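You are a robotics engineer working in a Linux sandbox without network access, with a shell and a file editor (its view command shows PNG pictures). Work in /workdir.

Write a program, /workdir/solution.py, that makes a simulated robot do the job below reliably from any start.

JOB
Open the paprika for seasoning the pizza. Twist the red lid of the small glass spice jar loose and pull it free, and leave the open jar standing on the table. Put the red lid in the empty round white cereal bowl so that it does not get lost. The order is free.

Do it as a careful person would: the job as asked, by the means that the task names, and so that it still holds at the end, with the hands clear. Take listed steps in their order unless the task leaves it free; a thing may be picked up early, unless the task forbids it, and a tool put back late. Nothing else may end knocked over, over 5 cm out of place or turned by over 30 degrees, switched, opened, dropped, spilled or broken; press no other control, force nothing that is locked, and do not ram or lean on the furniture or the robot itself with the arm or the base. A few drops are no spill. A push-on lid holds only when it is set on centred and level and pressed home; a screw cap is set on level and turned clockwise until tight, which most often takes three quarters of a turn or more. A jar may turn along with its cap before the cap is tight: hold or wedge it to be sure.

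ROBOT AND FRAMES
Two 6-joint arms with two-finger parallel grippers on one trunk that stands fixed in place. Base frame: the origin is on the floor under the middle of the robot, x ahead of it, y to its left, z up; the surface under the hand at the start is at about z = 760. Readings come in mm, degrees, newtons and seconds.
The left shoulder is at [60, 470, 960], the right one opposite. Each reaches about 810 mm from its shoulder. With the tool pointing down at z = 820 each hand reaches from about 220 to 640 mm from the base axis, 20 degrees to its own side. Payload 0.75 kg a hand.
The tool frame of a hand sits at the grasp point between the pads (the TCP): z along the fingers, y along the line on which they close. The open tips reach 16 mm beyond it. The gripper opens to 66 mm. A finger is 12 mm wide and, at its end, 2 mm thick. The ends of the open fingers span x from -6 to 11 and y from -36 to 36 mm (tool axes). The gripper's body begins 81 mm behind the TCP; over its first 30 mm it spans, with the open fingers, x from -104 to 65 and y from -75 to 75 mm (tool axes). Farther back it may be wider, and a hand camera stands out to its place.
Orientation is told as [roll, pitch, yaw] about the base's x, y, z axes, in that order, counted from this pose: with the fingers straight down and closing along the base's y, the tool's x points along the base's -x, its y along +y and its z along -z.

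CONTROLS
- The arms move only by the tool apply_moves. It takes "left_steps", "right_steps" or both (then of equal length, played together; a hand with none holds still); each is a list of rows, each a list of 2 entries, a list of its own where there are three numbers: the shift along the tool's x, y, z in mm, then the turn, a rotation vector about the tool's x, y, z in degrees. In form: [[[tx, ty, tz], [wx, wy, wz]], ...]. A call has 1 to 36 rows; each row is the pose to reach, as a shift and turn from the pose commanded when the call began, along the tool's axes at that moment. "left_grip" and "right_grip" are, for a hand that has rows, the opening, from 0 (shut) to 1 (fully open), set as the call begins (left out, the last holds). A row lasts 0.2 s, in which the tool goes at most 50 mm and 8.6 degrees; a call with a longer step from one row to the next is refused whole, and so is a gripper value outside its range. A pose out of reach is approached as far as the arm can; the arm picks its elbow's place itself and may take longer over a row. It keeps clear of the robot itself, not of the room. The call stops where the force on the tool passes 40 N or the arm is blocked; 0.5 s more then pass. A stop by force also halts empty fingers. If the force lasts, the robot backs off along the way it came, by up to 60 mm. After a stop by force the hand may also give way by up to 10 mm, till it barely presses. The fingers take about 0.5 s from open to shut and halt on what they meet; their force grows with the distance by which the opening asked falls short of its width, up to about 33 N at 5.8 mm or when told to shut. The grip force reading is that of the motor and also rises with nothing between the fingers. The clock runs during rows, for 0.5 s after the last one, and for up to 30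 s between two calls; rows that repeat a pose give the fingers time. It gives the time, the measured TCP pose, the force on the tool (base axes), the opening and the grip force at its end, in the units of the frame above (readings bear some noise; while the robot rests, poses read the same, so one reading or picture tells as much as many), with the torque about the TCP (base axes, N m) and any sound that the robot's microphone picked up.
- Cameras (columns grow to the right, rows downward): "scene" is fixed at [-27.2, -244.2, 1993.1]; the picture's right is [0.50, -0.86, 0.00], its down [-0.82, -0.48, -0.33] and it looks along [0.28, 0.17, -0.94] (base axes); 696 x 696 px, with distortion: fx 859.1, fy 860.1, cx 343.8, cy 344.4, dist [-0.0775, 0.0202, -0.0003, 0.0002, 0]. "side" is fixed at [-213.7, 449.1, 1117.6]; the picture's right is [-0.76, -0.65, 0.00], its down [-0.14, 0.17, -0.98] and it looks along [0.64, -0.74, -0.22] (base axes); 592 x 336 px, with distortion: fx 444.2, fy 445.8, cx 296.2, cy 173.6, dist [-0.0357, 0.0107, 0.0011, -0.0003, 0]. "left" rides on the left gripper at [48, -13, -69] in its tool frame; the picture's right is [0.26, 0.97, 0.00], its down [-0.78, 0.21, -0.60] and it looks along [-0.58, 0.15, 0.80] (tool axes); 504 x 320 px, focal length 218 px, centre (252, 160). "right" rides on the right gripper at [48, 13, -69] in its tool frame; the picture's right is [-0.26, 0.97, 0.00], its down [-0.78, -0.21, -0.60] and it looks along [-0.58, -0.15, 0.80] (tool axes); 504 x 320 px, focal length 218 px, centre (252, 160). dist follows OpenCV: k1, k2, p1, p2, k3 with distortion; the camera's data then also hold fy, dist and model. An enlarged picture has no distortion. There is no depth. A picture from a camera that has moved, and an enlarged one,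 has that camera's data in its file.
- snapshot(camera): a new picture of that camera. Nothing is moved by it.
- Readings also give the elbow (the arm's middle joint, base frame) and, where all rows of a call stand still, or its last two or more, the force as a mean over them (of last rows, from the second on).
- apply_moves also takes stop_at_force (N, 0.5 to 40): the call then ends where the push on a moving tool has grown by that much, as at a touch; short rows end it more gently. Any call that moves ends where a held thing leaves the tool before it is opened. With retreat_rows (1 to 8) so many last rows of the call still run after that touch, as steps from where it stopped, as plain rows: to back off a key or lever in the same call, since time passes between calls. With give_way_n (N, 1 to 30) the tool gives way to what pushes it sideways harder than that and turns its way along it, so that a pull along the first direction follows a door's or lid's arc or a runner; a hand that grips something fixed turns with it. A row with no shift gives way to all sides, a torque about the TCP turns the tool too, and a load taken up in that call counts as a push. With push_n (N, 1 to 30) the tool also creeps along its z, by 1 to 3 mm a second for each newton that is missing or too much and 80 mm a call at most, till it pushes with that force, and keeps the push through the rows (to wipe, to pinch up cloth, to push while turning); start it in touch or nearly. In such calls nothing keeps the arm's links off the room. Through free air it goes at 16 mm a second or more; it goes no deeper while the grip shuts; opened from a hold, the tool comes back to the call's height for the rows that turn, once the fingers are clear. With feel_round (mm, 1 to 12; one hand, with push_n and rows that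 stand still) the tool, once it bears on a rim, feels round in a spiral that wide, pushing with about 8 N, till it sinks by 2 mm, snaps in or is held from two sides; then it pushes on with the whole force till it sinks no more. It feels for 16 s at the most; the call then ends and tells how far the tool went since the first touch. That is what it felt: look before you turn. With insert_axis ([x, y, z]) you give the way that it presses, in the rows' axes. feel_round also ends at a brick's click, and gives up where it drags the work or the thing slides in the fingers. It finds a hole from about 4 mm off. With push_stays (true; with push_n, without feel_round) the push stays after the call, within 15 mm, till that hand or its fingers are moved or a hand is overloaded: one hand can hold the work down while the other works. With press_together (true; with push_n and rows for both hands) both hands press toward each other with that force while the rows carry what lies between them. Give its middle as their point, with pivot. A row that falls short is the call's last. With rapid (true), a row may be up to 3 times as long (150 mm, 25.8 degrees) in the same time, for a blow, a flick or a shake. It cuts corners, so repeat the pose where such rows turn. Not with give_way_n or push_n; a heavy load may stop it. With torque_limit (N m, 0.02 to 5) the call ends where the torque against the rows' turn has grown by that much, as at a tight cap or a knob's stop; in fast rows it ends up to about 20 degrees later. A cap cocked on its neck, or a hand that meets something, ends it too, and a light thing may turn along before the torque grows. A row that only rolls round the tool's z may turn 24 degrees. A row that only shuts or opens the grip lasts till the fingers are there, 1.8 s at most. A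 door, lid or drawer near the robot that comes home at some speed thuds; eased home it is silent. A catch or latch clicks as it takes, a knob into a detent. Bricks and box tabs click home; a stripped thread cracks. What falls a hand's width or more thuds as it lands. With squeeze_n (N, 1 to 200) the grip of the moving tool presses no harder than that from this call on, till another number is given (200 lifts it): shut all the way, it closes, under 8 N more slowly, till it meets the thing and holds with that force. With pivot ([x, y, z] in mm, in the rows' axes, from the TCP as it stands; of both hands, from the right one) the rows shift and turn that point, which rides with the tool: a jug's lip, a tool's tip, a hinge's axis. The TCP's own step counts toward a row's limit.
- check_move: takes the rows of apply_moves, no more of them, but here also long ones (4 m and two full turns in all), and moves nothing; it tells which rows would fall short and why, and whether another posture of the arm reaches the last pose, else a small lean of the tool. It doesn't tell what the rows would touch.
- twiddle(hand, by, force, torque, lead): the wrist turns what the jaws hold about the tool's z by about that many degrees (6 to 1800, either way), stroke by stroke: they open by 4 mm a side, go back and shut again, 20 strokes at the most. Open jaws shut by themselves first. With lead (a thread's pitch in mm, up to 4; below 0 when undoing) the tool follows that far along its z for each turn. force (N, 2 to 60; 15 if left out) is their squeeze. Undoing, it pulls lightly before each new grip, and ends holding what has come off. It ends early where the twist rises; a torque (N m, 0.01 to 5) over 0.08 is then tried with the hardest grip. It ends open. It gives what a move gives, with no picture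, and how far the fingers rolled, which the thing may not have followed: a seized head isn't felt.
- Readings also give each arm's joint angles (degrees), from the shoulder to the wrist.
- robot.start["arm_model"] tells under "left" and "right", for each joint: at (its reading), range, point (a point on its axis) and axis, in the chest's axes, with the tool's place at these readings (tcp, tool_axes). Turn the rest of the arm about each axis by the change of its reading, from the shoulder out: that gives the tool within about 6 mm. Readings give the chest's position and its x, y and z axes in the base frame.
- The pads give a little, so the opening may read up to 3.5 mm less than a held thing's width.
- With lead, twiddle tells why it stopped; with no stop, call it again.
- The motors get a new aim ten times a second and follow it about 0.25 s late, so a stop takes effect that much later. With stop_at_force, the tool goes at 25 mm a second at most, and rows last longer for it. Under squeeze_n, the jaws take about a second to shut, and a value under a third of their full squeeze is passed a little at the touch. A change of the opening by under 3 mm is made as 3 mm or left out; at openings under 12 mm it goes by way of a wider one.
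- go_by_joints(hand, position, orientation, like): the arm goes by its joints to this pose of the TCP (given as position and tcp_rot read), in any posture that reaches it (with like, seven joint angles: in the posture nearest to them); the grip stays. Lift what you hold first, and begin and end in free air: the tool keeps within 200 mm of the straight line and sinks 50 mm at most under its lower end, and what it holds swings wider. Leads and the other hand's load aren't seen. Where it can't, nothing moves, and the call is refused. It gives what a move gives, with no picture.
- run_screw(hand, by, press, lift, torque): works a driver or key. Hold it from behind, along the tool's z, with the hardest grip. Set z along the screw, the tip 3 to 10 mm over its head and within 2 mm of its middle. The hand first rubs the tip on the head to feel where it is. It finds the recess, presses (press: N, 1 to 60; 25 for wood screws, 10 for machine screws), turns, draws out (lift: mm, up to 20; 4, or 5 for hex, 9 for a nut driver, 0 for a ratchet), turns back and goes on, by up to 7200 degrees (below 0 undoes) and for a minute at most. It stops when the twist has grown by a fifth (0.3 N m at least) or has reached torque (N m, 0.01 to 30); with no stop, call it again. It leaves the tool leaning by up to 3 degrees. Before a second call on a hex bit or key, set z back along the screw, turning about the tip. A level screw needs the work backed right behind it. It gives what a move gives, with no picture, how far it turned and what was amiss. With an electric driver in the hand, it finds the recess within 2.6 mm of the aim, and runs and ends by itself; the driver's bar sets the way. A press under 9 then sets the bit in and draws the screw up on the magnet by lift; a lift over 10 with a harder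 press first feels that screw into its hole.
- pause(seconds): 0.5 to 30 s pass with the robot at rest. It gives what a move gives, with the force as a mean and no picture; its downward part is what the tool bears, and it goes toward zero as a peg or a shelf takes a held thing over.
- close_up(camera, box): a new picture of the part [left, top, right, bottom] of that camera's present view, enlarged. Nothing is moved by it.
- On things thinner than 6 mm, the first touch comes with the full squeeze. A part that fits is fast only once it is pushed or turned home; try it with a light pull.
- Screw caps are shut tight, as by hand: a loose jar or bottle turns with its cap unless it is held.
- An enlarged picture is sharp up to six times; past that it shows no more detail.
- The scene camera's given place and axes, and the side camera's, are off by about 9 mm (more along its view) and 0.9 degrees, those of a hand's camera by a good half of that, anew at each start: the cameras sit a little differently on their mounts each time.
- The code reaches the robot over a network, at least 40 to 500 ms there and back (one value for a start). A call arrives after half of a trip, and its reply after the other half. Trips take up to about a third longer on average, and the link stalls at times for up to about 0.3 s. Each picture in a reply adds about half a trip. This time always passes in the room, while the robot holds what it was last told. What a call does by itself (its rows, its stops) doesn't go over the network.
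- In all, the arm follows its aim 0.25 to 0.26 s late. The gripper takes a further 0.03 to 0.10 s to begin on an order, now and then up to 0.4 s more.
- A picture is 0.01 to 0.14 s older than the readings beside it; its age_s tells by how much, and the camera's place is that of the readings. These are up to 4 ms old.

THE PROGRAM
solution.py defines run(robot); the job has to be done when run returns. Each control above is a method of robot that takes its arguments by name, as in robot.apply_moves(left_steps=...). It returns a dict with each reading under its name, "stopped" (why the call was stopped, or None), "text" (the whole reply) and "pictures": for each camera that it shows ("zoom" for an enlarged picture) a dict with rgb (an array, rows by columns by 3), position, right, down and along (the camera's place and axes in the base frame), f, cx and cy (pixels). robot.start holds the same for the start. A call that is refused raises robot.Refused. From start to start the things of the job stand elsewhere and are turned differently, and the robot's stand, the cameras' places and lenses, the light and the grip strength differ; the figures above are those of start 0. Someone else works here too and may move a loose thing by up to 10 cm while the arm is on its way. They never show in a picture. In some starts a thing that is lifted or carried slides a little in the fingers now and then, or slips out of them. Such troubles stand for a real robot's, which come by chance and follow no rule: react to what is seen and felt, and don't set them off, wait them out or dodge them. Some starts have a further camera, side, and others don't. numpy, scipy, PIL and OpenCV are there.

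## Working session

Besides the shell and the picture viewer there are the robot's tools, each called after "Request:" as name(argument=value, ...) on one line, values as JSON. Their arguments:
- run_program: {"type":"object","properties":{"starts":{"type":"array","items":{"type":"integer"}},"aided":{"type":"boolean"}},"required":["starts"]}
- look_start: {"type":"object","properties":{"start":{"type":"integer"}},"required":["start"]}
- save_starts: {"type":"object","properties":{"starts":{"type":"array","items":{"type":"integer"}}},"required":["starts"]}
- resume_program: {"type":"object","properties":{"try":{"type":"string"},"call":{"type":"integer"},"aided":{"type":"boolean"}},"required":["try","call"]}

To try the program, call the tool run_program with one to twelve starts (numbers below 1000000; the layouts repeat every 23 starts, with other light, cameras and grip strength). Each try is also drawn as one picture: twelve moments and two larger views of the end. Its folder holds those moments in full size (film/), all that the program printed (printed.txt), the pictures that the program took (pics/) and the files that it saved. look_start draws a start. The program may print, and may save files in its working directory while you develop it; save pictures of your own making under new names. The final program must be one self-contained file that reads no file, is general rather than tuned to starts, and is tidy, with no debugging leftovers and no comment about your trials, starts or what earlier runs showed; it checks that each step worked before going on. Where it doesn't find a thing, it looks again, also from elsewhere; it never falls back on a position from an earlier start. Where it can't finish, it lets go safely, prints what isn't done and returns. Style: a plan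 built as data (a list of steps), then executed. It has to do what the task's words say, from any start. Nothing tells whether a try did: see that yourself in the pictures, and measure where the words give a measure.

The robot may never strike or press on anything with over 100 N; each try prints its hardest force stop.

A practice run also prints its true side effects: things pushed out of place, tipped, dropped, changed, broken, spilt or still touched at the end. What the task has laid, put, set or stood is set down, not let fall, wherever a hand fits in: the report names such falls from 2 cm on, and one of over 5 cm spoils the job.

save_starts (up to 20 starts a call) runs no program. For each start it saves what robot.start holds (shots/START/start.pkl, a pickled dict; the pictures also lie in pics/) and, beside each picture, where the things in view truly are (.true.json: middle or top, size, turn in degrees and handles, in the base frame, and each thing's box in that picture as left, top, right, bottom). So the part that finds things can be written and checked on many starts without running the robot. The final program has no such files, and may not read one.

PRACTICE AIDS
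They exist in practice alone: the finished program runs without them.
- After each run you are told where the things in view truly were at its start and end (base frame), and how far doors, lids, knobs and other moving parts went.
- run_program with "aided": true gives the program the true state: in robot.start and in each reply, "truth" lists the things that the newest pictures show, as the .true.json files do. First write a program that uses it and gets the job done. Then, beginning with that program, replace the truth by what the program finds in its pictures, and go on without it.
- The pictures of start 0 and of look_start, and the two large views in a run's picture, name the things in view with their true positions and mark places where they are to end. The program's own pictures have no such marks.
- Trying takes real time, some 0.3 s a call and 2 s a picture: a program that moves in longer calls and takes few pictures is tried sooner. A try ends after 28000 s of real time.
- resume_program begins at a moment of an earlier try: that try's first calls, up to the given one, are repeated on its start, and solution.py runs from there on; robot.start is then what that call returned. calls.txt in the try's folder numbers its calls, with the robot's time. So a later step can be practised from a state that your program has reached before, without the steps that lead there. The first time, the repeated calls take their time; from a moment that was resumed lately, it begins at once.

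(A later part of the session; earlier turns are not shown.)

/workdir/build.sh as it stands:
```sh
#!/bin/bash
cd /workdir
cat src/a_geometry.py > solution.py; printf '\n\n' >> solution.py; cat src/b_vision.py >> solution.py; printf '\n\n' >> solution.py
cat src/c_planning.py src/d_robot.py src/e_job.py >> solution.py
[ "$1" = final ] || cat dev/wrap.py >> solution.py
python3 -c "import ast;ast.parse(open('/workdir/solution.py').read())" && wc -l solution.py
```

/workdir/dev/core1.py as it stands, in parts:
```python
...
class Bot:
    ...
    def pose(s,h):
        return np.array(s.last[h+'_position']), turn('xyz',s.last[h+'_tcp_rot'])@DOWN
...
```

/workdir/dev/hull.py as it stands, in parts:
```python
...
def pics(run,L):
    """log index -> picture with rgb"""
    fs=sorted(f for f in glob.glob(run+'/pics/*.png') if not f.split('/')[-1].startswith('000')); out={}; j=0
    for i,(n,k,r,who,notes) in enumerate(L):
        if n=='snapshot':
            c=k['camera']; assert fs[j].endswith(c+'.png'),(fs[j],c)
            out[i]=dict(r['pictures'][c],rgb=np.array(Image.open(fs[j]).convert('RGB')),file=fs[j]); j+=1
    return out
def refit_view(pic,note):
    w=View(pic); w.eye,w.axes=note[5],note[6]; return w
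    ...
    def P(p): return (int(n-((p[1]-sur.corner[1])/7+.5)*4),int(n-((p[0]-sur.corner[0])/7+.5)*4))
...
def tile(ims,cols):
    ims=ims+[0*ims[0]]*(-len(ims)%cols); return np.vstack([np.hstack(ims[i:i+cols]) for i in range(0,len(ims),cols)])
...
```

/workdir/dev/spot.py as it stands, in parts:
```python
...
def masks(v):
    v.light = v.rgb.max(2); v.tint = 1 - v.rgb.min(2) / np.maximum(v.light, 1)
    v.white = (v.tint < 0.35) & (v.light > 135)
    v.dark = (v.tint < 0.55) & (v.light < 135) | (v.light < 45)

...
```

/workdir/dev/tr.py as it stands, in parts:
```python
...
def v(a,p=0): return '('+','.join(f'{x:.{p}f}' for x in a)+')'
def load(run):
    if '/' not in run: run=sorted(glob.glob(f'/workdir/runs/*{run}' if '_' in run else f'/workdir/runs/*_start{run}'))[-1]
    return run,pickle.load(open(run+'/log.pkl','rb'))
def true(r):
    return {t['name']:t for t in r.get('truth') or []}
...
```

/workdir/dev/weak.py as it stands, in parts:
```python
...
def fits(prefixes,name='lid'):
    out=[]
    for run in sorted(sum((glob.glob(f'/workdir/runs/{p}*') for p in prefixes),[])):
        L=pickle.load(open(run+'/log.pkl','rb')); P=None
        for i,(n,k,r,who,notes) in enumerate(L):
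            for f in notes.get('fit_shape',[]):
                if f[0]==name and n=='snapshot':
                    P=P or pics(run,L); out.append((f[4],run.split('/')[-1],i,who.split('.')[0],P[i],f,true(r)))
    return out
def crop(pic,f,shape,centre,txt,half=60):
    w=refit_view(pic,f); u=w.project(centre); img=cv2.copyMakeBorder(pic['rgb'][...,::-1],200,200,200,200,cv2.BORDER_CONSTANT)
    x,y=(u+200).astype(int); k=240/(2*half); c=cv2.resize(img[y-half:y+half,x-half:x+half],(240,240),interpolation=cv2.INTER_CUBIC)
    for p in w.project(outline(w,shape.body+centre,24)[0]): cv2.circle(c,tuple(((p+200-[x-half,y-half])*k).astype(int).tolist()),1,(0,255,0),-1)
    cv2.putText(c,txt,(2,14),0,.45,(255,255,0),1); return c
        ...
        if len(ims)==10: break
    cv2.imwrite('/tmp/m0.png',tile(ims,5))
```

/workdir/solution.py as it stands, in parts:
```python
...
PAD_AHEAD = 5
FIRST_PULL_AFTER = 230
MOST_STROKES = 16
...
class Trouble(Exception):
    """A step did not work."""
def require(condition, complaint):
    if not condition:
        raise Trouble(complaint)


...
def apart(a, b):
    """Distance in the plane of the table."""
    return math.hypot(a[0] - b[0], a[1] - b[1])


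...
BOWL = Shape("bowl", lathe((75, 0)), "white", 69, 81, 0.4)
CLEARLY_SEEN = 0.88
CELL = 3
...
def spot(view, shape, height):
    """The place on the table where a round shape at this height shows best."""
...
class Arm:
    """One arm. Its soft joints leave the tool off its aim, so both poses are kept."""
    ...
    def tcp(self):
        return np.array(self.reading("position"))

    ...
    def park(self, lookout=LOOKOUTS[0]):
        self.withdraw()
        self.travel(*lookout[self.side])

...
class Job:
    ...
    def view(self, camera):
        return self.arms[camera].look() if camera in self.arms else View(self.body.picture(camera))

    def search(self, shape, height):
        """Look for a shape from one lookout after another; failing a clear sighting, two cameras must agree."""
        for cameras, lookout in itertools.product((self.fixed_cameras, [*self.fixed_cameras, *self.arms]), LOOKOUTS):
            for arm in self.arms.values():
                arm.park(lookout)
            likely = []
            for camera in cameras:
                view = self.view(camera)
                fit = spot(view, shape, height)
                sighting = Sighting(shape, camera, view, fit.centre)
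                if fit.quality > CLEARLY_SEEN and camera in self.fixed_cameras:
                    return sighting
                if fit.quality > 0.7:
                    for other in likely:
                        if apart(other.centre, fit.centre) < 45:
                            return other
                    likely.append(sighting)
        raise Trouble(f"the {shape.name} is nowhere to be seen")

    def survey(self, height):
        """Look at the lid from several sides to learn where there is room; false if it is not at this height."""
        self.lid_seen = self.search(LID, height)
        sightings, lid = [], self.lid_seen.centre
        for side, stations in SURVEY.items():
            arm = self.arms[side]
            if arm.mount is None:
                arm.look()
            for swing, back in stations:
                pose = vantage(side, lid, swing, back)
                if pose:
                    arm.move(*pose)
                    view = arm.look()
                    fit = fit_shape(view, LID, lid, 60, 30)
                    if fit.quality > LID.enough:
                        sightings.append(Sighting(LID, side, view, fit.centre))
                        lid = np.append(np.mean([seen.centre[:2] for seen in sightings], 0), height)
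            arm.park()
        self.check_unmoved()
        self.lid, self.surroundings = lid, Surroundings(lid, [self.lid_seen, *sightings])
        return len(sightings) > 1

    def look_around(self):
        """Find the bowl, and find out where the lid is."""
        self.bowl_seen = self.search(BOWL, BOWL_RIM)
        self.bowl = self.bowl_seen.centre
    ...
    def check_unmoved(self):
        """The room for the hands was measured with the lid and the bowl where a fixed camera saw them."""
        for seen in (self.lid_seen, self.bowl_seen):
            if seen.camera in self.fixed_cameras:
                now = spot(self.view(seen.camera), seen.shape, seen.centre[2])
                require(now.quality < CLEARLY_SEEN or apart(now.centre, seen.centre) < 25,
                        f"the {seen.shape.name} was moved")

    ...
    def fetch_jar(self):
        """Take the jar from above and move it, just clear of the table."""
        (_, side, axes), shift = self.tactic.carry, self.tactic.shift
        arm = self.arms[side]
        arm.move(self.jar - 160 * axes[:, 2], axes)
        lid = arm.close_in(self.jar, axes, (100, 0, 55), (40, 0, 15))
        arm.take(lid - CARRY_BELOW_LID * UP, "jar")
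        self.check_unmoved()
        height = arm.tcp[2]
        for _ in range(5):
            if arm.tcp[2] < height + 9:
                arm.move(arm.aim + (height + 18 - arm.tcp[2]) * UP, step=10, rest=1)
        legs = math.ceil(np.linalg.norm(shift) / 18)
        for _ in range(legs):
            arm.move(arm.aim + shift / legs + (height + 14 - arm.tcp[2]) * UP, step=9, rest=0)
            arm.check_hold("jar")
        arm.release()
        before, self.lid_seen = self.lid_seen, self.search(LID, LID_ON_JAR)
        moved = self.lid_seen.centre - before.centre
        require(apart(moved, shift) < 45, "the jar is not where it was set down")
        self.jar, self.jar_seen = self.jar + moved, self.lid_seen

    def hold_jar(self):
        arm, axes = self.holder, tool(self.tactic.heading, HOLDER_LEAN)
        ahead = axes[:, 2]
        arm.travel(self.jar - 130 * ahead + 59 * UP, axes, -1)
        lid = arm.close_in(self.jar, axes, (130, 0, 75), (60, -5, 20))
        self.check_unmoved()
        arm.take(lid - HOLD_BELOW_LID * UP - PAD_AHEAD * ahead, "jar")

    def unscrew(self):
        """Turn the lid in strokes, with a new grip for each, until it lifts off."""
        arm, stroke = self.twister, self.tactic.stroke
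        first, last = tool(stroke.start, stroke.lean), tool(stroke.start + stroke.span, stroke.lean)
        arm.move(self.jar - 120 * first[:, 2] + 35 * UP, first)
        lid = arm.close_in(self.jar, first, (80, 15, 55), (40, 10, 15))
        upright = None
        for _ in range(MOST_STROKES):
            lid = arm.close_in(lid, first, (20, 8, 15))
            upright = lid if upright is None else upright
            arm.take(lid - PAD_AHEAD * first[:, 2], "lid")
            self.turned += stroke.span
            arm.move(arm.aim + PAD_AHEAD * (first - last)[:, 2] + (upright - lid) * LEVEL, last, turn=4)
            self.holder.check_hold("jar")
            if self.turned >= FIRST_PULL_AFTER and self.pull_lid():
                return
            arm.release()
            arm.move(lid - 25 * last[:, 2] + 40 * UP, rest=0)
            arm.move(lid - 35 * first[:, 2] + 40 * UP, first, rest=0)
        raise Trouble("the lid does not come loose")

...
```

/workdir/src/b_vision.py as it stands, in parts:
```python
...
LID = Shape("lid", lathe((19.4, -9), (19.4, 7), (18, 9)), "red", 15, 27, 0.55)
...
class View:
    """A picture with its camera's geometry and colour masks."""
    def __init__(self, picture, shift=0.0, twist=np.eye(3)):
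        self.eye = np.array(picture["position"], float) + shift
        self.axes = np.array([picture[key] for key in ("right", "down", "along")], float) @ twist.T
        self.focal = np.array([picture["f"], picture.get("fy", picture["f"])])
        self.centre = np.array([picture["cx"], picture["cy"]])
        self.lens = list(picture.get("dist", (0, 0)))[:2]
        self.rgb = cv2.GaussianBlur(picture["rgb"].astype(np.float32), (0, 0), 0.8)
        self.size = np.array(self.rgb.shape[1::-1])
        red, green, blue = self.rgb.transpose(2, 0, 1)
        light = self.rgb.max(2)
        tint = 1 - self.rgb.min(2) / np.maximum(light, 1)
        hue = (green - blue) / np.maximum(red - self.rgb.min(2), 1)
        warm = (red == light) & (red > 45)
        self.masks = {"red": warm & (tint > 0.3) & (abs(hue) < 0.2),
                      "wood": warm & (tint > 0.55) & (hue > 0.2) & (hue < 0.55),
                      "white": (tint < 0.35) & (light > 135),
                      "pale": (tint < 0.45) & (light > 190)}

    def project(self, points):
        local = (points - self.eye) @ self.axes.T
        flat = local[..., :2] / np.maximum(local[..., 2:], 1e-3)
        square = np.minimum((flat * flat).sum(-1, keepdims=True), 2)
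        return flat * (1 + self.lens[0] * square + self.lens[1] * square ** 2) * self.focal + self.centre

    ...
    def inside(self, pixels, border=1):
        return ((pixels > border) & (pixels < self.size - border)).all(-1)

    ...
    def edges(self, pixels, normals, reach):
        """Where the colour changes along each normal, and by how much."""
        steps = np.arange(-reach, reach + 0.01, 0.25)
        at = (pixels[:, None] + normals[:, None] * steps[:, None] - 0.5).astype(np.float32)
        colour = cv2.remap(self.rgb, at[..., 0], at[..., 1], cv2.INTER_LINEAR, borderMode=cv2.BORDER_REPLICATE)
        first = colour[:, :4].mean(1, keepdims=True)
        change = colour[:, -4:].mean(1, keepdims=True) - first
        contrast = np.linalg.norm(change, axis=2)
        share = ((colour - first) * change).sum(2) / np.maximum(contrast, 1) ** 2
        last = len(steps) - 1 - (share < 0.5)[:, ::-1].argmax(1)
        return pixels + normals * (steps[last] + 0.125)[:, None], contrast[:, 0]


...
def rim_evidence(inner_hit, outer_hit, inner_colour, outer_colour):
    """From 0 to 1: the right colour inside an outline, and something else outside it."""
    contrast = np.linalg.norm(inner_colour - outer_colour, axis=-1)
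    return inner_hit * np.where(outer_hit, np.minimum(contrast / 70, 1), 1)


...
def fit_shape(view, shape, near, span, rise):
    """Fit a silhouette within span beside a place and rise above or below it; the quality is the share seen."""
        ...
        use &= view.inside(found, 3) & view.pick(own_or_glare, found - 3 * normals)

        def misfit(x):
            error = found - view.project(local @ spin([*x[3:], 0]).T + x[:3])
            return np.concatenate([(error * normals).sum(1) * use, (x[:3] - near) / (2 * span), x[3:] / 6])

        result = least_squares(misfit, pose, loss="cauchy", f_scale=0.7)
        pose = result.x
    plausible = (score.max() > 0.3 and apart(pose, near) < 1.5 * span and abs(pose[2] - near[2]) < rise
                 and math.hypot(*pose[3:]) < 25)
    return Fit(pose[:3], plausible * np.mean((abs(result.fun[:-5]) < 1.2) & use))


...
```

```bash
cd /workdir && cat > dev/ed.py <<'E'
A,B,C,D,J=[f'/workdir/src/{n}.py' for n in 'a_geometry b_vision c_planning d_robot e_job'.split()]
def sub(path,a,b,cnt=1):
    s=open(path).read(); assert s.count(a)>=1,(path,a); open(path,'w').write(s.replace(a,b,cnt))
def between(path,a,b,new):
    s=open(path).read(); i=s.index(a); j=s.index(b,i+1) if b else len(s); open(path,'w').write(s[:i]+new+s[j:])
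E
python3 - <<'E'
exec(open('/workdir/dev/ed.py').read())
sub(A,'FIRST_PULL_AFTER = 230','THREAD_TURN = 270')
sub(J,'self.turned >= FIRST_PULL_AFTER','self.turned > THREAD_TURN')
sub(J,'''    def survey(self, height):''','''    def look_again(self, seen):
        return spot(self.view(seen.camera), seen.shape, seen.centre[2])

    def survey(self, height):''')
sub(J,'now = spot(self.view(seen.camera), seen.shape, seen.centre[2])','now = self.look_again(seen)')
between(J,'        before, self.lid_seen = self.lid_seen','    def hold_jar','''        arm.park()
        now = self.look_again(self.lid_seen)
        moved = now.centre - self.lid_seen.centre
        require(now.quality > LIKELY_SEEN and apart(moved, shift) < 45, "the jar is not seen where it was set down")
        self.jar = self.jar + moved
        self.lid_seen = self.jar_seen = self.lid_seen._replace(centre=now.centre)

''')
sub(J,'fit.quality > 0.7','fit.quality > LIKELY_SEEN')
sub(B,'CLEARLY_SEEN = 0.88','CLEARLY_SEEN, LIKELY_SEEN = 0.88, 0.7')
E
cat > dev/drop.py <<'E'

# ---- development: forced drop of the lid during the carry
_move = Arm.move
_state = {"n": 0}
def _dropping(self, tcp, axes=None, **k):
    who = _sys._getframe(1).f_code.co_name
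    if who == "lay_lid" and axes is not None and _state["n"] == 0:
        _state["n"] = 1
        share = np.random.default_rng(int(abs(self.tcp[0] * 10))).uniform(0.15, 0.6)
        _move(self, self.aim + share * (tcp - self.aim), rest=0)
        _move(self, self.aim + 0.2 * (tcp - self.aim), rest=0, **{f"{self.side}_grip": 0.8})
        _move(self, self.aim, rest=4, **{f"{self.side}_grip": 0})
        raise Trouble("TEST DROP")
    _move(self, tcp, axes, **k)
Arm.move = _dropping
E
./build.sh; cat dev/drop.py >> solution.py
```

```text
906 solution.py
```

Request:
run_program(starts=[62,64,65,66,67,70], aided=true)

```text
start 62: the program ran to its end; ended at 388 s after 211 calls; force stops 0; side effects: none; picture: runs/015_start62/film.png
truly, at the start (base frame, mm): spice jar middle [477.0, 172.0, 810.0], turned 57.0 degrees; lid middle [477.0, 172.0, 854.0], turned 57.0 degrees; small bowl middle [393.0, -120.0, 794.0], turned -88.0 degrees; mozzarella piece middle [634.0, 31.0, 795.0], turned -87.0 degrees; mozzarella piece middle [632.0, 56.0, 794.0], turned -80.0 degrees; mozzarella piece middle [664.0, 8.0, 805.0], turned -89.0 degrees; mozzarella piece middle [647.0, 15.0, 784.0], turned -98.0 degrees; salt shaker middle [470.0, 320.0, 804.0], turned -90.0 degrees; mozzarella piece middle [647.0, 39.0, 778.0], turned -88.0 degrees; mozzarella piece middle [671.0, 37.0, 801.0], turned -56.0 degrees; mozzarella crumb middle [627.0, 80.0, 772.0], turned -82.0 degrees; mozzarella piece middle [653.0, 58.0, 791.0], turned -92.0 degrees; mozzarella piece middle [688.0, 2.0, 798.0], turned -91.0 degrees; mozzarella piece middle [675.0, 11.0, 785.0], turned -95.0 degrees; mozzarella piece middle [649.0, 86.0, 790.0], turned -100.0 degrees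; mozzarella piece middle [678.0, 37.0, 786.0], turned -84.0 degrees
truly, at the end (base frame, mm): spice jar middle [380.0, 85.0, 810.0], turned 59.0 degrees; lid middle [392.0, -195.0, 777.0], turned -23.0 degrees; small bowl middle [389.0, -197.0, 794.0], turned -86.0 degrees; salt shaker middle [470.0, 320.0, 804.0], turned -90.0 degrees; pizza pan middle [440.0, -680.0, 769.0], turned -90.0 degrees; pastry brush middle [570.0, 630.0, 766.0], turned -85.0 degrees
Trouble: TEST DROP.
Trouble: the bowl is not seen where it was.
Done: the open jar stands on the table and its lid lies in the bowl.

start 64: the program ran to its end; ended at 403 s after 249 calls; force stops 1, the hardest at 40 N; side effects: none; picture: runs/015_start64/film.png
truly, at the start (base frame, mm): spice jar middle [421.0, 64.0, 810.0], turned -4.0 degrees; lid middle [421.0, 64.0, 854.0], turned -4.0 degrees; small bowl middle [500.0, -255.0, 794.0], turned 116.0 degrees; salt shaker middle [520.0, 170.0, 804.0], turned -90.0 degrees
truly, at the end (base frame, mm): spice jar middle [423.0, 64.0, 810.0], turned -3.0 degrees; lid middle [495.0, -265.0, 777.0], turned -39.0 degrees; small bowl middle [500.0, -260.0, 794.0], turned 114.0 degrees; salt shaker middle [520.0, 170.0, 804.0], turned -90.0 degrees; pastry brush middle [620.0, 480.0, 766.0], turned -85.0 degrees
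Trouble: TEST DROP.
Trouble: the right arm was stopped: stopped in row 2 (right hand): the force on the tool passed its limit at 40 N (the readings are from after the stop); the commanded pose is now the measured one.
Done: the open jar stands on the table and its lid lies in the bowl.

start 65: the program ran to its end; ended at 530 s after 399 calls; force stops 0; side effects: none; picture: runs/015_start65/film.png
truly, at the start (base frame, mm): spice jar middle [385.0, 113.0, 810.0], turned 137.0 degrees; lid middle [385.0, 113.0, 854.0], turned 137.0 degrees; small bowl middle [384.0, -129.0, 794.0], turned 179.0 degrees; salt shaker middle [470.0, 220.0, 804.0], turned -90.0 degrees; mozzarella piece middle [634.0, -69.0, 795.0], turned -87.0 degrees; mozzarella piece middle [632.0, -44.0, 794.0], turned -80.0 degrees; mozzarella piece middle [664.0, -92.0, 805.0], turned -89.0 degrees; mozzarella piece middle [653.0, -42.0, 791.0], turned -92.0 degrees; mozzarella piece middle [671.0, -63.0, 801.0], turned -56.0 degrees; mozzarella piece middle [649.0, -14.0, 790.0], turned -100.0 degrees; mozzarella piece middle [688.0, -98.0, 798.0], turned -91.0 degrees; mozzarella piece middle [678.0, -63.0, 786.0], turned -84.0 degrees; square bowl middle [684.0, -35.0, 804.0], turned -90.0 degrees; mozzarella piece middle [699.0, -82.0, 780.0], turned -87.0 degrees; mozzarella piece middle [710.0, -70.0, 795.0], turned -106.0 degrees
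truly, at the end (base frame, mm): spice jar middle [350.0, 54.0, 810.0], turned 150.0 degrees; lid middle [384.0, -151.0, 777.0], turned -81.0 degrees; small bowl middle [386.0, -151.0, 794.0], turned 179.0 degrees; salt shaker middle [470.0, 220.0, 804.0], turned -90.0 degrees
Trouble: TEST DROP.
Trouble: the lid is nowhere to be seen.
Trouble: the lid is nowhere to be seen.
Done: the open jar stands on the table and its lid lies in the bowl.

start 66: the program ran to its end; ended at 248 s after 160 calls; force stops 0; side effects: none; picture: runs/015_start66/film.png
truly, at the start (base frame, mm): spice jar middle [363.0, 103.0, 810.0], turned -104.0 degrees; lid middle [363.0, 103.0, 854.0], turned -104.0 degrees; small bowl middle [433.0, -157.0, 794.0], turned -133.0 degrees; salt shaker middle [470.0, 320.0, 804.0], turned -90.0 degrees; mozzarella piece middle [634.0, 31.0, 795.0], turned -87.0 degrees; mozzarella piece middle [632.0, 56.0, 794.0], turned -80.0 degrees; mozzarella piece middle [664.0, 8.0, 805.0], turned -89.0 degrees; mozzarella piece middle [647.0, 15.0, 784.0], turned -98.0 degrees; mozzarella piece middle [647.0, 39.0, 778.0], turned -88.0 degrees; mozzarella piece middle [671.0, 37.0, 801.0], turned -56.0 degrees; mozzarella crumb middle [627.0, 80.0, 772.0], turned -82.0 degrees; mozzarella piece middle [653.0, 58.0, 791.0], turned -92.0 degrees; mozzarella piece middle [688.0, 2.0, 798.0], turned -91.0 degrees; mozzarella piece middle [649.0, 86.0, 790.0], turned -100.0 degrees
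truly, at the end (base frame, mm): spice jar middle [364.0, 100.0, 810.0], turned -99.0 degrees; lid middle [414.0, -88.0, 781.0], turned -176.0 degrees; small bowl middle [433.0, -157.0, 794.0], turned -133.0 degrees; salt shaker middle [470.0, 320.0, 804.0], turned -90.0 degrees; pizza pan middle [440.0, -680.0, 769.0], turned -90.0 degrees
truly, parts that move: oven power switch turns from 0 (shut) to 90 (open) degrees: 0 at the start, 0 to 0 on the way, 0 at the end
Trouble: TEST DROP.
Done: the open jar stands on the table and its lid lies in the bowl.

start 67: the program ran to its end; ended at 441 s after 335 calls; force stops 0; side effects: none; picture: runs/015_start67/film.png
truly, at the start (base frame, mm): spice jar middle [367.0, 84.0, 810.0], turned -99.0 degrees; lid middle [367.0, 84.0, 854.0], turned -99.0 degrees; small bowl middle [437.0, -97.0, 794.0], turned 2.0 degrees; salt shaker middle [470.0, 270.0, 804.0], turned -90.0 degrees; mozzarella piece middle [634.0, -19.0, 795.0], turned -87.0 degrees; mozzarella piece middle [632.0, 5.0, 794.0], turned -80.0 degrees
truly, at the end (base frame, mm): spice jar middle [363.0, 85.0, 810.0], turned -104.0 degrees; lid middle [389.0, -14.0, 769.0], turned 158.0 degrees; small bowl middle [436.0, -86.0, 794.0], turned 2.0 degrees; salt shaker middle [470.0, 270.0, 804.0], turned -90.0 degrees; pastry brush middle [570.0, 580.0, 766.0], turned -85.0 degrees
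Trouble: TEST DROP.
Trouble: the lid is not seen where it was.
Trouble: the hands' cameras do not find the lid.
Trouble: the lid is not seen where it was.
Trouble: the hands' cameras do not find the lid.
Trouble: the hands' cameras do not find the lid.
Not done: pick up the lid; lay the lid in the bowl; let go of the jar; check that the open jar stands.

start 70: the program ran to its end; ended at 275 s after 178 calls; force stops 0; side effects: none; picture: runs/015_start70/film.png
truly, at the start (base frame, mm): spice jar middle [338.0, 48.0, 810.0], turned -137.0 degrees; lid middle [338.0, 48.0, 854.0], turned -137.0 degrees; small bowl middle [388.0, -327.0, 794.0], turned 1.0 degrees; salt shaker middle [420.0, 170.0, 804.0], turned -90.0 degrees; mozzarella crumb middle [576.0, -70.0, 772.0], turned -82.0 degrees; mozzarella piece middle [582.0, -95.0, 794.0], turned -80.0 degrees; mozzarella piece middle [599.0, -65.0, 790.0], turned -100.0 degrees; flowered plate middle [636.0, 117.0, 769.0], turned -90.0 degrees; mozzarella piece middle [584.0, -119.0, 795.0], turned -87.0 degrees; mozzarella piece middle [603.0, -92.0, 791.0], turned -92.0 degrees; mozzarella crumb middle [639.0, -24.0, 773.0], turned -75.0 degrees; mozzarella piece middle [613.0, -85.0, 778.0], turned -104.0 degrees; mozzarella piece middle [597.0, -111.0, 778.0], turned -88.0 degrees; square bowl middle [634.0, -85.0, 804.0], turned -90.0 degrees; mozzarella piece middle [621.0, -113.0, 801.0], turned -56.0 degrees; mozzarella crumb middle [627.0, -63.0, 769.0], turned -88.0 degrees
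truly, at the end (base frame, mm): spice jar middle [338.0, 46.0, 810.0], turned -137.0 degrees; lid middle [395.0, -317.0, 777.0], turned 132.0 degrees; small bowl middle [386.0, -323.0, 794.0], turned 4.0 degrees; salt shaker middle [420.0, 170.0, 804.0], turned -90.0 degrees; pastry brush middle [520.0, 480.0, 766.0], turned -85.0 degrees; wooden spoon middle [600.0, 450.0, 768.0], turned -94.0 degrees; mozzarella piece middle [584.0, -119.0, 795.0], turned -87.0 degrees; mozzarella piece middle [614.0, -142.0, 805.0], turned -89.0 degrees; mozzarella piece middle [597.0, -135.0, 784.0], turned -98.0 degrees
Trouble: TEST DROP.
Done: the open jar stands on the table and its lid lies in the bowl.
```

```bash
cd /workdir && cat > /tmp/a.py <<'E'
exec(open('/workdir/dev/weak.py').read().split("if __na"+"me__")[0])
ims=[]
for s in (62,64,65,66,67,70):
    run,L=load(f'015_start{s}'); P=pics(run,L)
    i0=[i for i,l in enumerate(L) if l[3].startswith('let_go')][0]
    idx=[i for i in P if i>i0]
    sc=[i for i in idx if L[i][1]['camera']=='scene'][0]; T=next(true(L[i][2]) for i in idx if 'lid' in true(L[i][2])); c=np.array(T['lid']['centre'])
    print(s,i0,T['lid'], [ (L[i][1]['camera'],f[0],v(f[1]),round(f[2],2)) for i in idx[:3] for f in L[i][4].get('spot',[])])
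    hand=[i for i in idx if 'fit_shape' in L[i][4]][:3]
    for i in [sc]+hand:
        w=View(P[i]); u=w.project(c); img=cv2.copyMakeBorder(P[i]['rgb'][...,::-1],300,300,300,300,cv2.BORDER_CONSTANT); x,y=(u+300).astype(int)
        im=cv2.resize(img[y-50:y+50,x-50:x+50],(200,200),interpolation=cv2.INTER_CUBIC); q=L[i][4].get('fit_shape')
        cv2.putText(im,f"{s} {i} {q[0][4] if q else 0:.2f}",(2,14),0,.45,(255,255,0),1); ims.append(im)
cv2.imwrite('/tmp/m0.png',tile(ims,8))
E
python3 /tmp/a.py
```

```text
62 132 {'name': 'lid', 'centre': [369.0, -24.0, 769.0], 'size': [39.0, 39.0, 18.0], 'yaw': -8.0, 'tilt': 0, 'foot_top_z': [760.0, 778.0]} [('scene', 'bowl', '(399,-117,828)', 1.0), ('scene', 'lid', '(375,-18,769)', 0.96)]
64 139 {'name': 'lid', 'centre': [541.0, -100.0, 769.0], 'size': [39.0, 39.0, 18.0], 'yaw': -69.0, 'tilt': 0, 'foot_top_z': [760.0, 778.0]} [('scene', 'bowl', '(516,-243,828)', 1.0), ('scene', 'lid', '(558,-87,769)', 1.0)]
65 130 {'name': 'lid', 'centre': [345.0, 5.0, 769.0], 'size': [39.0, 39.0, 18.0], 'yaw': -69.0, 'tilt': 180, 'foot_top_z': [760.0, 778.0]} [('scene', 'bowl', '(378,-126,828)', 1.0), ('scene', 'lid', '(333,12,769)', 0.42), ('side', 'lid', '(735,-441,769)', 0.76)]
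66 104 {'name': 'lid', 'centre': [414.0, -88.0, 781.0], 'size': [39.0, 39.0, 18.0], 'yaw': -176.0, 'tilt': 80, 'foot_top_z': [756.0, 806.0]} [('scene', 'bowl', '(447,-153,828)', 1.0), ('scene', 'lid', '(702,-201,769)', 0.7), ('side', 'lid', '(453,-123,769)', 0.82)]
67 104 {'name': 'lid', 'centre': [392.0, -20.0, 769.0], 'size': [39.0, 39.0, 18.0], 'yaw': 161.0, 'tilt': 180, 'foot_top_z': [760.0, 778.0]} [('scene', 'bowl', '(447,-84,828)', 1.0), ('scene', 'lid', '(402,-9,769)', 1.0)]
70 104 {'name': 'lid', 'centre': [332.0, -153.0, 769.0], 'size': [39.0, 39.0, 18.0], 'yaw': 167.0, 'tilt': 0, 'foot_top_z': [760.0, 778.0]} [('scene', 'bowl', '(390,-327,828)', 1.0), ('scene', 'lid', '(333,-156,769)', 0.83), ('side', 'lid', '(150,-528,769)', 0.0)]
```

View /tmp/m0.png

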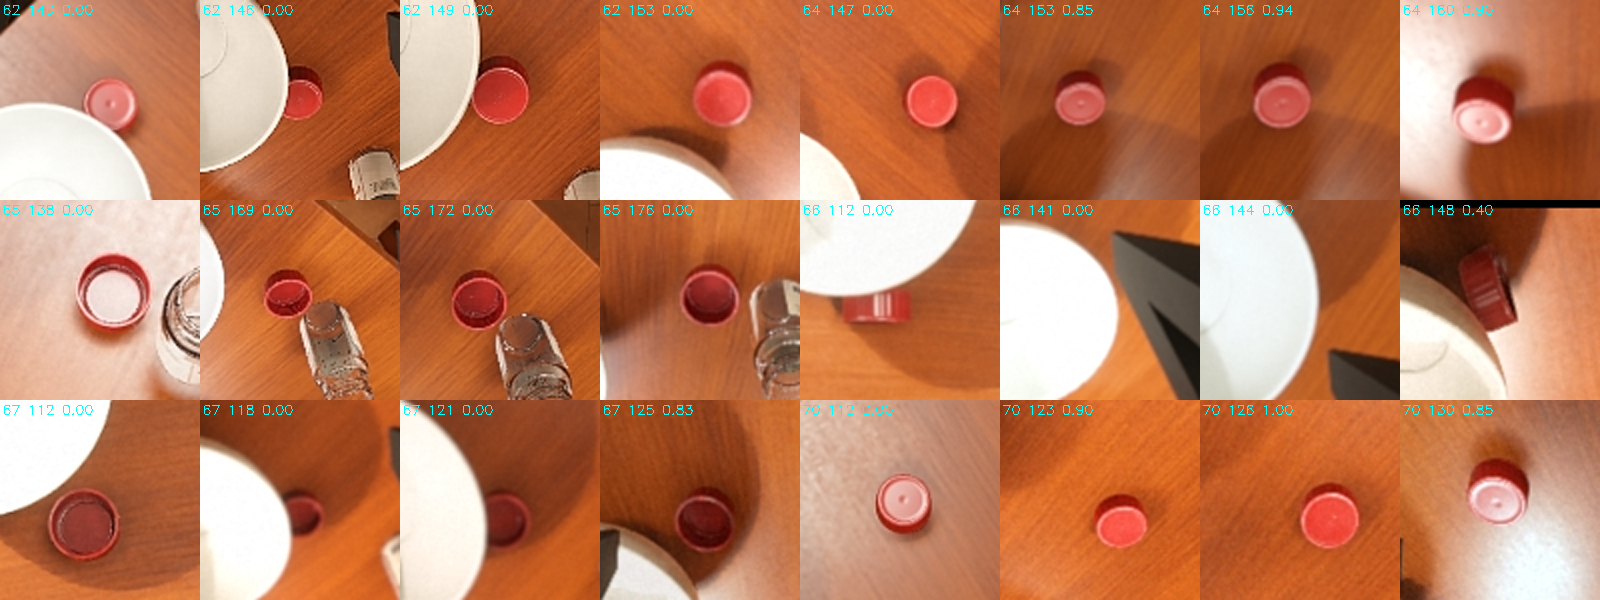

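```bash
cd /workdir && cat > /tmp/a.py <<'E'
exec(open('/workdir/dev/weak.py').read().split("if __na"+"me__")[0])
src=open('/workdir/src/b_vision.py').read().replace("    plausible = (","    print('   ',round(score.max(),2),pose.round(0),np.mean((abs(result.fun[:-5]) < 1.2) & use).round(2))\n    plausible = (")
exec(src)
for q,run,i,who,pic,f,T in fits(['015_start62','015_start65','015_start67','015_start66']):
    if q<.56 and i<200:
        w=refit_view(pic,f); print(run[-2:],i,who,v(f[1]),v(T['lid']['centre']) if 'lid' in T else '',end=''); g=fit_shape(w,LID,f[1],*f[2]); print(end='')
E
python3 /tmp/a.py | head -40; python3 dev/tr.py 015_start64 166 182 | cut -c1-150;  python3 dev/tr.py 015_start66 128 160 | cut -c1-150 | grep -v park
```

```text
62 146 look_around (375,-18,769) (369,-24,769)    0.75 [410.  35. 675.   2.  -2.] 0.79
62 149 look_around (375,-18,769) (369,-24,769)    1.0 [375. -14. 743. -11.  23.] 0.88
62 153 look_around (375,-18,769) (369,-24,769)    1.0 [384. -23. 743.  23.  11.] 1.0
65 169 look_around (345,3,769) (345,5,769)    1.0 [359.   3. 737.  -1.  -1.] 0.96
65 172 look_around (345,3,769) (345,5,769)    1.0 [370.   5. 718. -11.  11.] 0.92
65 176 look_around (345,3,769) (345,5,769)    1.0 [362.  10. 725.   1.  18.] 0.88
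65 179 look_around (345,3,769) (345,5,769)    1.0 [379. -34. 702.  12.   4.] 0.79
66 141 look_around (453,-123,769) (414,-88,781)    0.0 [ 453. -123.  769.    0.    0.] 0.0
66 144 look_around (453,-123,769) (414,-88,781)    0.0 [ 419. -212.  785.    6.    1.] 0.29
66 148 look_around (453,-123,769) (414,-88,781)    0.56 [420. -99. 762.  19.   7.] 0.4
67 20 look_around (375,95,854) (367,84,854)    1.0 [400.  84. 822.  -5. -26.] 0.96
67 118 look_around (402,-9,769) (392,-20,769)    0.72 [440.  37. 688.  -0. -17.] 0.88
67 121 look_around (402,-9,769) (392,-20,769)    0.81 [412.   0. 729.  20.   4.] 0.75
67 128 look_around (415,-28,769) (392,-20,769)    1.0 [420. -47. 720.  19.   8.] 0.75
67 141 pick_up_lid (408,5,731) (392,-15,769)    0.5 [411.  23. 719.   2.  -5.] 0.38
67 156 look_around (399,-3,769) (389,-14,769)    0.69 [436.  43. 686.  -2. -30.] 0.85
67 159 look_around (399,-3,769) (389,-14,769)    0.75 [409.   7. 726.  15.  -6.] 0.6
67 163 look_around (399,-3,769) (389,-14,769)    1.0 [414. -28. 722.  20.   1.] 0.62
67 166 look_around (399,-3,769) (389,-14,769)    1.0 [407. -29. 738.  -2.   2.] 0.81
67 178 look_around (390,12,854) (389,-14,769)    0.34 [407.  -2. 754.   3.   1.] 0.5
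67 181 look_around (390,12,854) (389,-14,769)    0.38 [403.  -2. 753.  -0.  -0.] 0.5
67 185 look_around (390,12,854) (389,-14,769)    0.44 [408. -17. 747. -23. -26.] 0.77
67 188 look_around (390,12,854) (389,-14,769)    0.44 [413. -35. 727.  -0.  -1.] 0.69
67 191 look_around (390,12,854) (389,-14,769)    0.47 [407. -16. 746.   0.  10.] 0.73
/workdir/runs/015_start64 250
166 look_around.survey.look  lid (542,-102,763) q0.96 T: jar(423,64,810)y-3t0 lid(541,-100,769)y-69t0
167 look_around.survey.park.travel._dropping l (291,368,1005) e(1,-2,-5) F(11,-4,1) g65.8
168 look_around.survey.check_unmoved.look_again.view  spot lid (558,-87,769) q1.00
169 look_around.survey.check_unmoved.look_again.view  spot bowl (516,-243,828) q1.00
170 pick_up_lid._dropping r (433,-95,950) e(-1,-2,2) F(-10,-17,-3) g65.8
171 pick_up_lid.close_in._dropping r (477,-100,873) e(-4,-0,3) F(-13,-14,1) g65.8
173 pick_up_lid.close_in.sight.look  lid (591,-121,741) q0.79
174 pick_up_lid.close_in._dropping r (560,-116,790) e(-3,1,2) F(-17,-14,6) g65.8
176 pick_up_lid.close_in.sight.look  lid (585,-110,751) q0.60
177 pick_up_lid.take.reach._dropping r (575,-107,780) e(-3,6,10) F(-26,-19,11) g66.1
178 pick_up_lid.take.reach._dropping r (577,-106,780) e(-11,9,29) F(9,8,1) g66.1 STOP stopped in row 2 (right hand): the force on the tool passed its 
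179 let_go.release.grip._dropping r (576,-106,780) e(-0,-0,0) F(9,9,-1) g65.5
180 let_go.park.withdraw._dropping r (573,-109,811) e(-3,-3,-19) F(11,10,-8) g65.8
181 let_go.park.withdraw._dropping r (537,-104,945) e(-1,-3,-20) F(-2,-2,-9) g65.8
182 let_go.park.travel._dropping r (290,-370,1011) e(0,-0,1) F(12,7,4) g65.8
/workdir/runs/015_start66 161
128 look_around.survey.search.view  spot lid (453,-123,769) q0.82 T: jar(364,100,810)y-99t0 lid(414,-88,781)y-176t80
130 look_around.survey.search.view.look  spot lid (687,180,769) q0.17
132 look_around.survey.search.view.look  spot lid (150,-528,769) q0.00
135 look_around.survey.search.view  spot lid (690,-147,769) q0.69
136 look_around.survey.search.view  spot lid (453,-123,769) q0.82
138 look_around.survey.search.view.look  spot lid (417,-108,769) q1.00
139 look_around.survey._dropping r (337,-226,978) e(1,1,-4) F(12,13,2) g65.8
141 look_around.survey.look  lid (453,-123,769) q0.00
142 look_around.survey._dropping r (399,-172,985) e(-1,-2,3) F(-13,-11,-5) g65.8
144 look_around.survey.look  lid (419,-212,785) q0.00
146 look_around.survey._dropping l (342,-58,944) e(-2,4,-11) F(-8,18,-1) g65.8
148 look_around.survey.look  lid (420,-99,762) q0.40
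149 look_around.survey._dropping l (356,23,944) e(-1,1,-29) F(0,-3,-8) g65.8
151 look_around.survey.look  lid (426,-120,743) q0.85
152 look_around.survey._dropping l (367,-26,955) e(-2,3,-9) F(-10,17,-2) g65.8
154 look_around.survey.look  lid (416,-103,772) q0.56
156 look_around.survey.check_unmoved.look_again.view  spot lid (453,-123,769) q0.82
157 look_around.survey.check_unmoved.look_again.view  spot bowl (447,-153,828) q1.00
158 release_jar.release.grip._dropping l (290,369,1002) e(0,-1,-8) F(7,-4,-2) g65.8
```

```bash
cd /workdir && cat > /tmp/a.py <<'E'
exec(open('/workdir/dev/weak.py').read().split("if __na"+"me__")[0])
ims=[]
for q,run,i,who,pic,f,T in fits(['015']):
    if who=='pick_up_lid' or (run[-2:],i) in (('62',153),('65',172),('67',128)):
        ims.append(crop(pic,f,LID,f[3],f'{run[-2:]} {i} {q:.2f} '+(v(f[3]-T['lid']['centre']) if 'lid' in T else ''),half=45))
cv2.imwrite('/tmp/m0.png',tile(ims[:18],6))
E
python3 /tmp/a.py
```

```text
(no output)
```

View /tmp/m0.png

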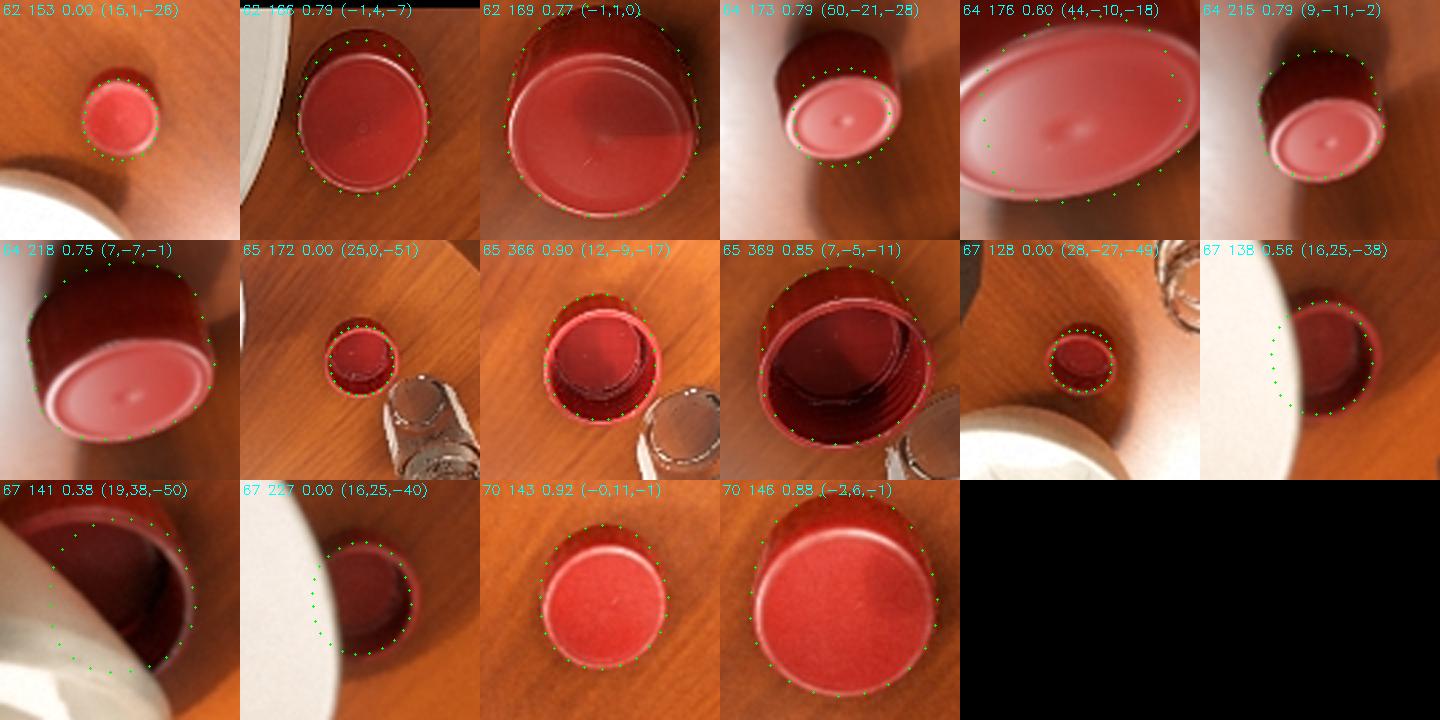

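```bash
cd /workdir && cat > dev/cache.py <<'E'
"""cache lid fits: (run,i,who,file,picdata,note,truth)"""
exec(open('/workdir/dev/weak.py').read().split("if __na"+"me__")[0])
def cases(prefixes,name='lid'):
    out=[]
    for run in sorted(sum((glob.glob(f'/workdir/runs/{p}*') for p in prefixes),[])):
        L=pickle.load(open(run+'/log.pkl','rb')); fs=sorted(f for f in glob.glob(run+'/pics/*.png') if not f.split('/')[-1].startswith('000')); j=0; T={}
        for i,(n,k,r,who,notes) in enumerate(L):
            T=dict(T,**true(r))
            if n=='snapshot':
                for f in notes.get('fit_shape',[]):
                    if f[0]==name: out.append(dict(run=run.split('/')[-1],i=i,who=who.split('.')[0],file=fs[j],pic=r['pictures'][k['camera']],f=f,T=T))
                j+=1
    return out
def viewof(c): return refit_view(dict(c['pic'],rgb=np.array(Image.open(c['file']).convert('RGB'))),c['f'])
E
cat > /tmp/a.py <<'E'
exec(open('/workdir/dev/cache.py').read())
base=open('/workdir/src/b_vision.py').read()
V={'old':base}
V['cap']=base.replace('np.minimum(contrast / 70, 1), 1)','np.minimum(contrast / 100, 0.6), 1)')
V['cap30']=V['cap'].replace('(red > 45)','(red > 28)')
V['chroma']=V['cap30'].replace('colour = cv2.remap(self.rgb,','colour = cv2.remap(self.rgb/(self.rgb.max(2,keepdims=True)+30)*220,')
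C=cases(['013','014','015'])
C=[c for c in C if abs(c['T']['lid']['centre'][2]-c['f'][1][2])<45 and c['T']['lid']['tilt'] not in range(20,160)]
C=[c for k,c in enumerate(C) if c['T']['lid']['centre'][2]<800 or k%3==0]
R={}
for name,src in V.items():
    G=dict(globals()); exec(src,G); R[name]=[]
    for c in C:
        w=G['View'](dict(c['pic'],rgb=np.array(Image.open(c['file']).convert('RGB')))); w.eye,w.axes=c['f'][5:7]
        g=G['fit_shape'](w,G['LID'],c['f'][1],*c['f'][2]); t=np.array(c['T']['lid']['centre'])
        R[name].append((g.quality,np.linalg.norm(g.centre-w.eye)-np.linalg.norm(t-w.eye),*g.centre))
    R[name]=np.array(R[name])
key=np.array([c['who'][:6]+('T' if c['T']['lid']['centre'][2]<800 else 'J') for c in C])
for k in sorted(set(key)):
    m=key==k; print(k,m.sum())
    for name,r in R.items(): print('   ',name,'ok',(r[m,0]>.55).mean().round(2),'q',np.percentile(r[m,0],[10,50]).round(2),'depth err',np.percentile(r[m,1],[5,50,95]).round(0),'vs old',np.percentile(np.linalg.norm(r[m,2:]-R['old'][m,2:],axis=1),[50,90]).round(1))
E
time python3 /tmp/a.py
```

```text
fetch_J 9
    old ok 1.0 q [0.8 0.8] depth err [1. 4. 9.] vs old [0. 0.]
    cap ok 1.0 q [0.8 0.8] depth err [1. 4. 9.] vs old [0.  0.1]
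    cap30 ok 1.0 q [0.8 0.8] depth err [1. 4. 9.] vs old [0.  0.1]
    chroma ok 1.0 q [0.8 0.9] depth err [ 2.  4. 10.] vs old [0.8 1.1]
hold_jJ 15
    old ok 1.0 q [0.8 1. ] depth err [-1.  8. 15.] vs old [0. 0.]
    cap ok 1.0 q [0.8 1. ] depth err [-1.  8. 13.] vs old [0.  0.5]
    cap30 ok 1.0 q [0.8 1. ] depth err [-1.  8. 13.] vs old [0.  0.5]
    chroma ok 0.93 q [0.9 0.9] depth err [ 1.  9. 15.] vs old [0.7 3.1]
lay_liT 22
    old ok 1.0 q [0.9 1. ] depth err [ 5.  9. 14.] vs old [0. 0.]
    cap ok 1.0 q [0.9 1. ] depth err [ 5.  9. 14.] vs old [0.1 0.4]
    cap30 ok 1.0 q [0.9 1. ] depth err [ 5.  9. 14.] vs old [0.1 0.4]
    chroma ok 1.0 q [0.9 1. ] depth err [ 6. 11. 17.] vs old [1.3 2.7]
look_aJ 55
    old ok 0.95 q [0.8 0.9] depth err [-2.  5. 14.] vs old [0. 0.]
    cap ok 0.95 q [0.8 0.9] depth err [-2.  5. 14.] vs old [0. 0.]
    cap30 ok 0.95 q [0.8 0.9] depth err [-2.  5. 14.] vs old [0. 0.]
    chroma ok 0.95 q [0.8 0.9] depth err [-16.   9.  20.] vs old [ 3.8 11.3]
look_aT 60
    old ok 0.43 q [0. 0.] depth err [  0.  35. 111.] vs old [0. 0.]
    cap ok 0.42 q [0. 0.] depth err [  0.  35. 111.] vs old [0.  0.6]
    cap30 ok 0.42 q [0. 0.] depth err [  0.  35. 111.] vs old [0.  0.6]
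    chroma ok 0.63 q [0.  0.8] depth err [ -2.  28. 133.] vs old [ 7.5 29.9]
pick_uT 13
    old ok 0.85 q [0.4 0.8] depth err [ 1.  9. 61.] vs old [0. 0.]
    cap ok 0.85 q [0.1 0.8] depth err [ 1.  9. 48.] vs old [ 0.  39.8]
    cap30 ok 0.85 q [0.1 0.8] depth err [ 1.  9. 48.] vs old [ 0.2 41.3]
    chroma ok 0.85 q [0.5 0.8] depth err [ 4. 11. 46.] vs old [ 2.8 41.4]
unscreJ 62
    old ok 1.0 q [0.8 0.9] depth err [-1.  2.  5.] vs old [0. 0.]
    cap ok 1.0 q [0.8 0.9] depth err [-1.  2.  5.] vs old [0.  0.1]
    cap30 ok 1.0 q [0.8 0.9] depth err [-1.  2.  5.] vs old [0.  0.1]
    chroma ok 1.0 q [0.8 0.9] depth err [-2.  2.  5.] vs old [0.5 1.7]
real	1m22.943s
user	1m21.242s
sys	0m1.872s
```

```bash
cd /workdir && cat > /tmp/a.py <<'E'
exec(open('/workdir/dev/cache.py').read())
C=[c for c in cases(['015']) if c['who']=='look_around' and c['T']['lid']['centre'][2]<800 and c['f'][1][2]<800]
seen=set(); ims=[]; ms=[]
for c in C:
    if (c['run'],c['i']//20) in seen or c['run'][-2:]=='66': continue
    seen.add((c['run'],c['i']//20))
    w=viewof(c); u=w.project(c['f'][3]).astype(int); h=30
    if not w.inside(u,31): continue
    raw=np.array(Image.open(c['file']).convert('RGB'))
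    ims.append(cv2.resize(raw[u[1]-h:u[1]+h,u[0]-h:u[0]+h,::-1],(180,180),interpolation=0))
    m=(w.masks['red']*255).astype(np.uint8); ms.append(cv2.resize(cv2.cvtColor(m[u[1]-h:u[1]+h,u[0]-h:u[0]+h],cv2.COLOR_GRAY2BGR),(180,180),interpolation=0))
    if len(ims)<4: print(c['run'],c['i'],w.rgb[u[1]-24:u[1]-8:2,u[0]].astype(int).tolist())
cv2.imwrite('/tmp/m0.png',tile(ims[:8]+ms[:8],len(ims[:8])))
E
python3 /tmp/a.py
```

```text
015_start62 146 [[140, 59, 22], [137, 57, 21], [136, 57, 21], [126, 51, 23], [86, 16, 4], [85, 14, 6], [92, 13, 5], [176, 77, 67]]
015_start64 153 [[160, 76, 32], [156, 73, 28], [153, 70, 26], [145, 66, 24], [137, 60, 24], [110, 34, 12], [97, 16, 6], [103, 18, 11]]
015_start64 160 [[166, 99, 74], [148, 74, 45], [135, 56, 25], [130, 44, 19], [120, 24, 11], [118, 18, 9], [123, 19, 10], [130, 21, 12]]
```

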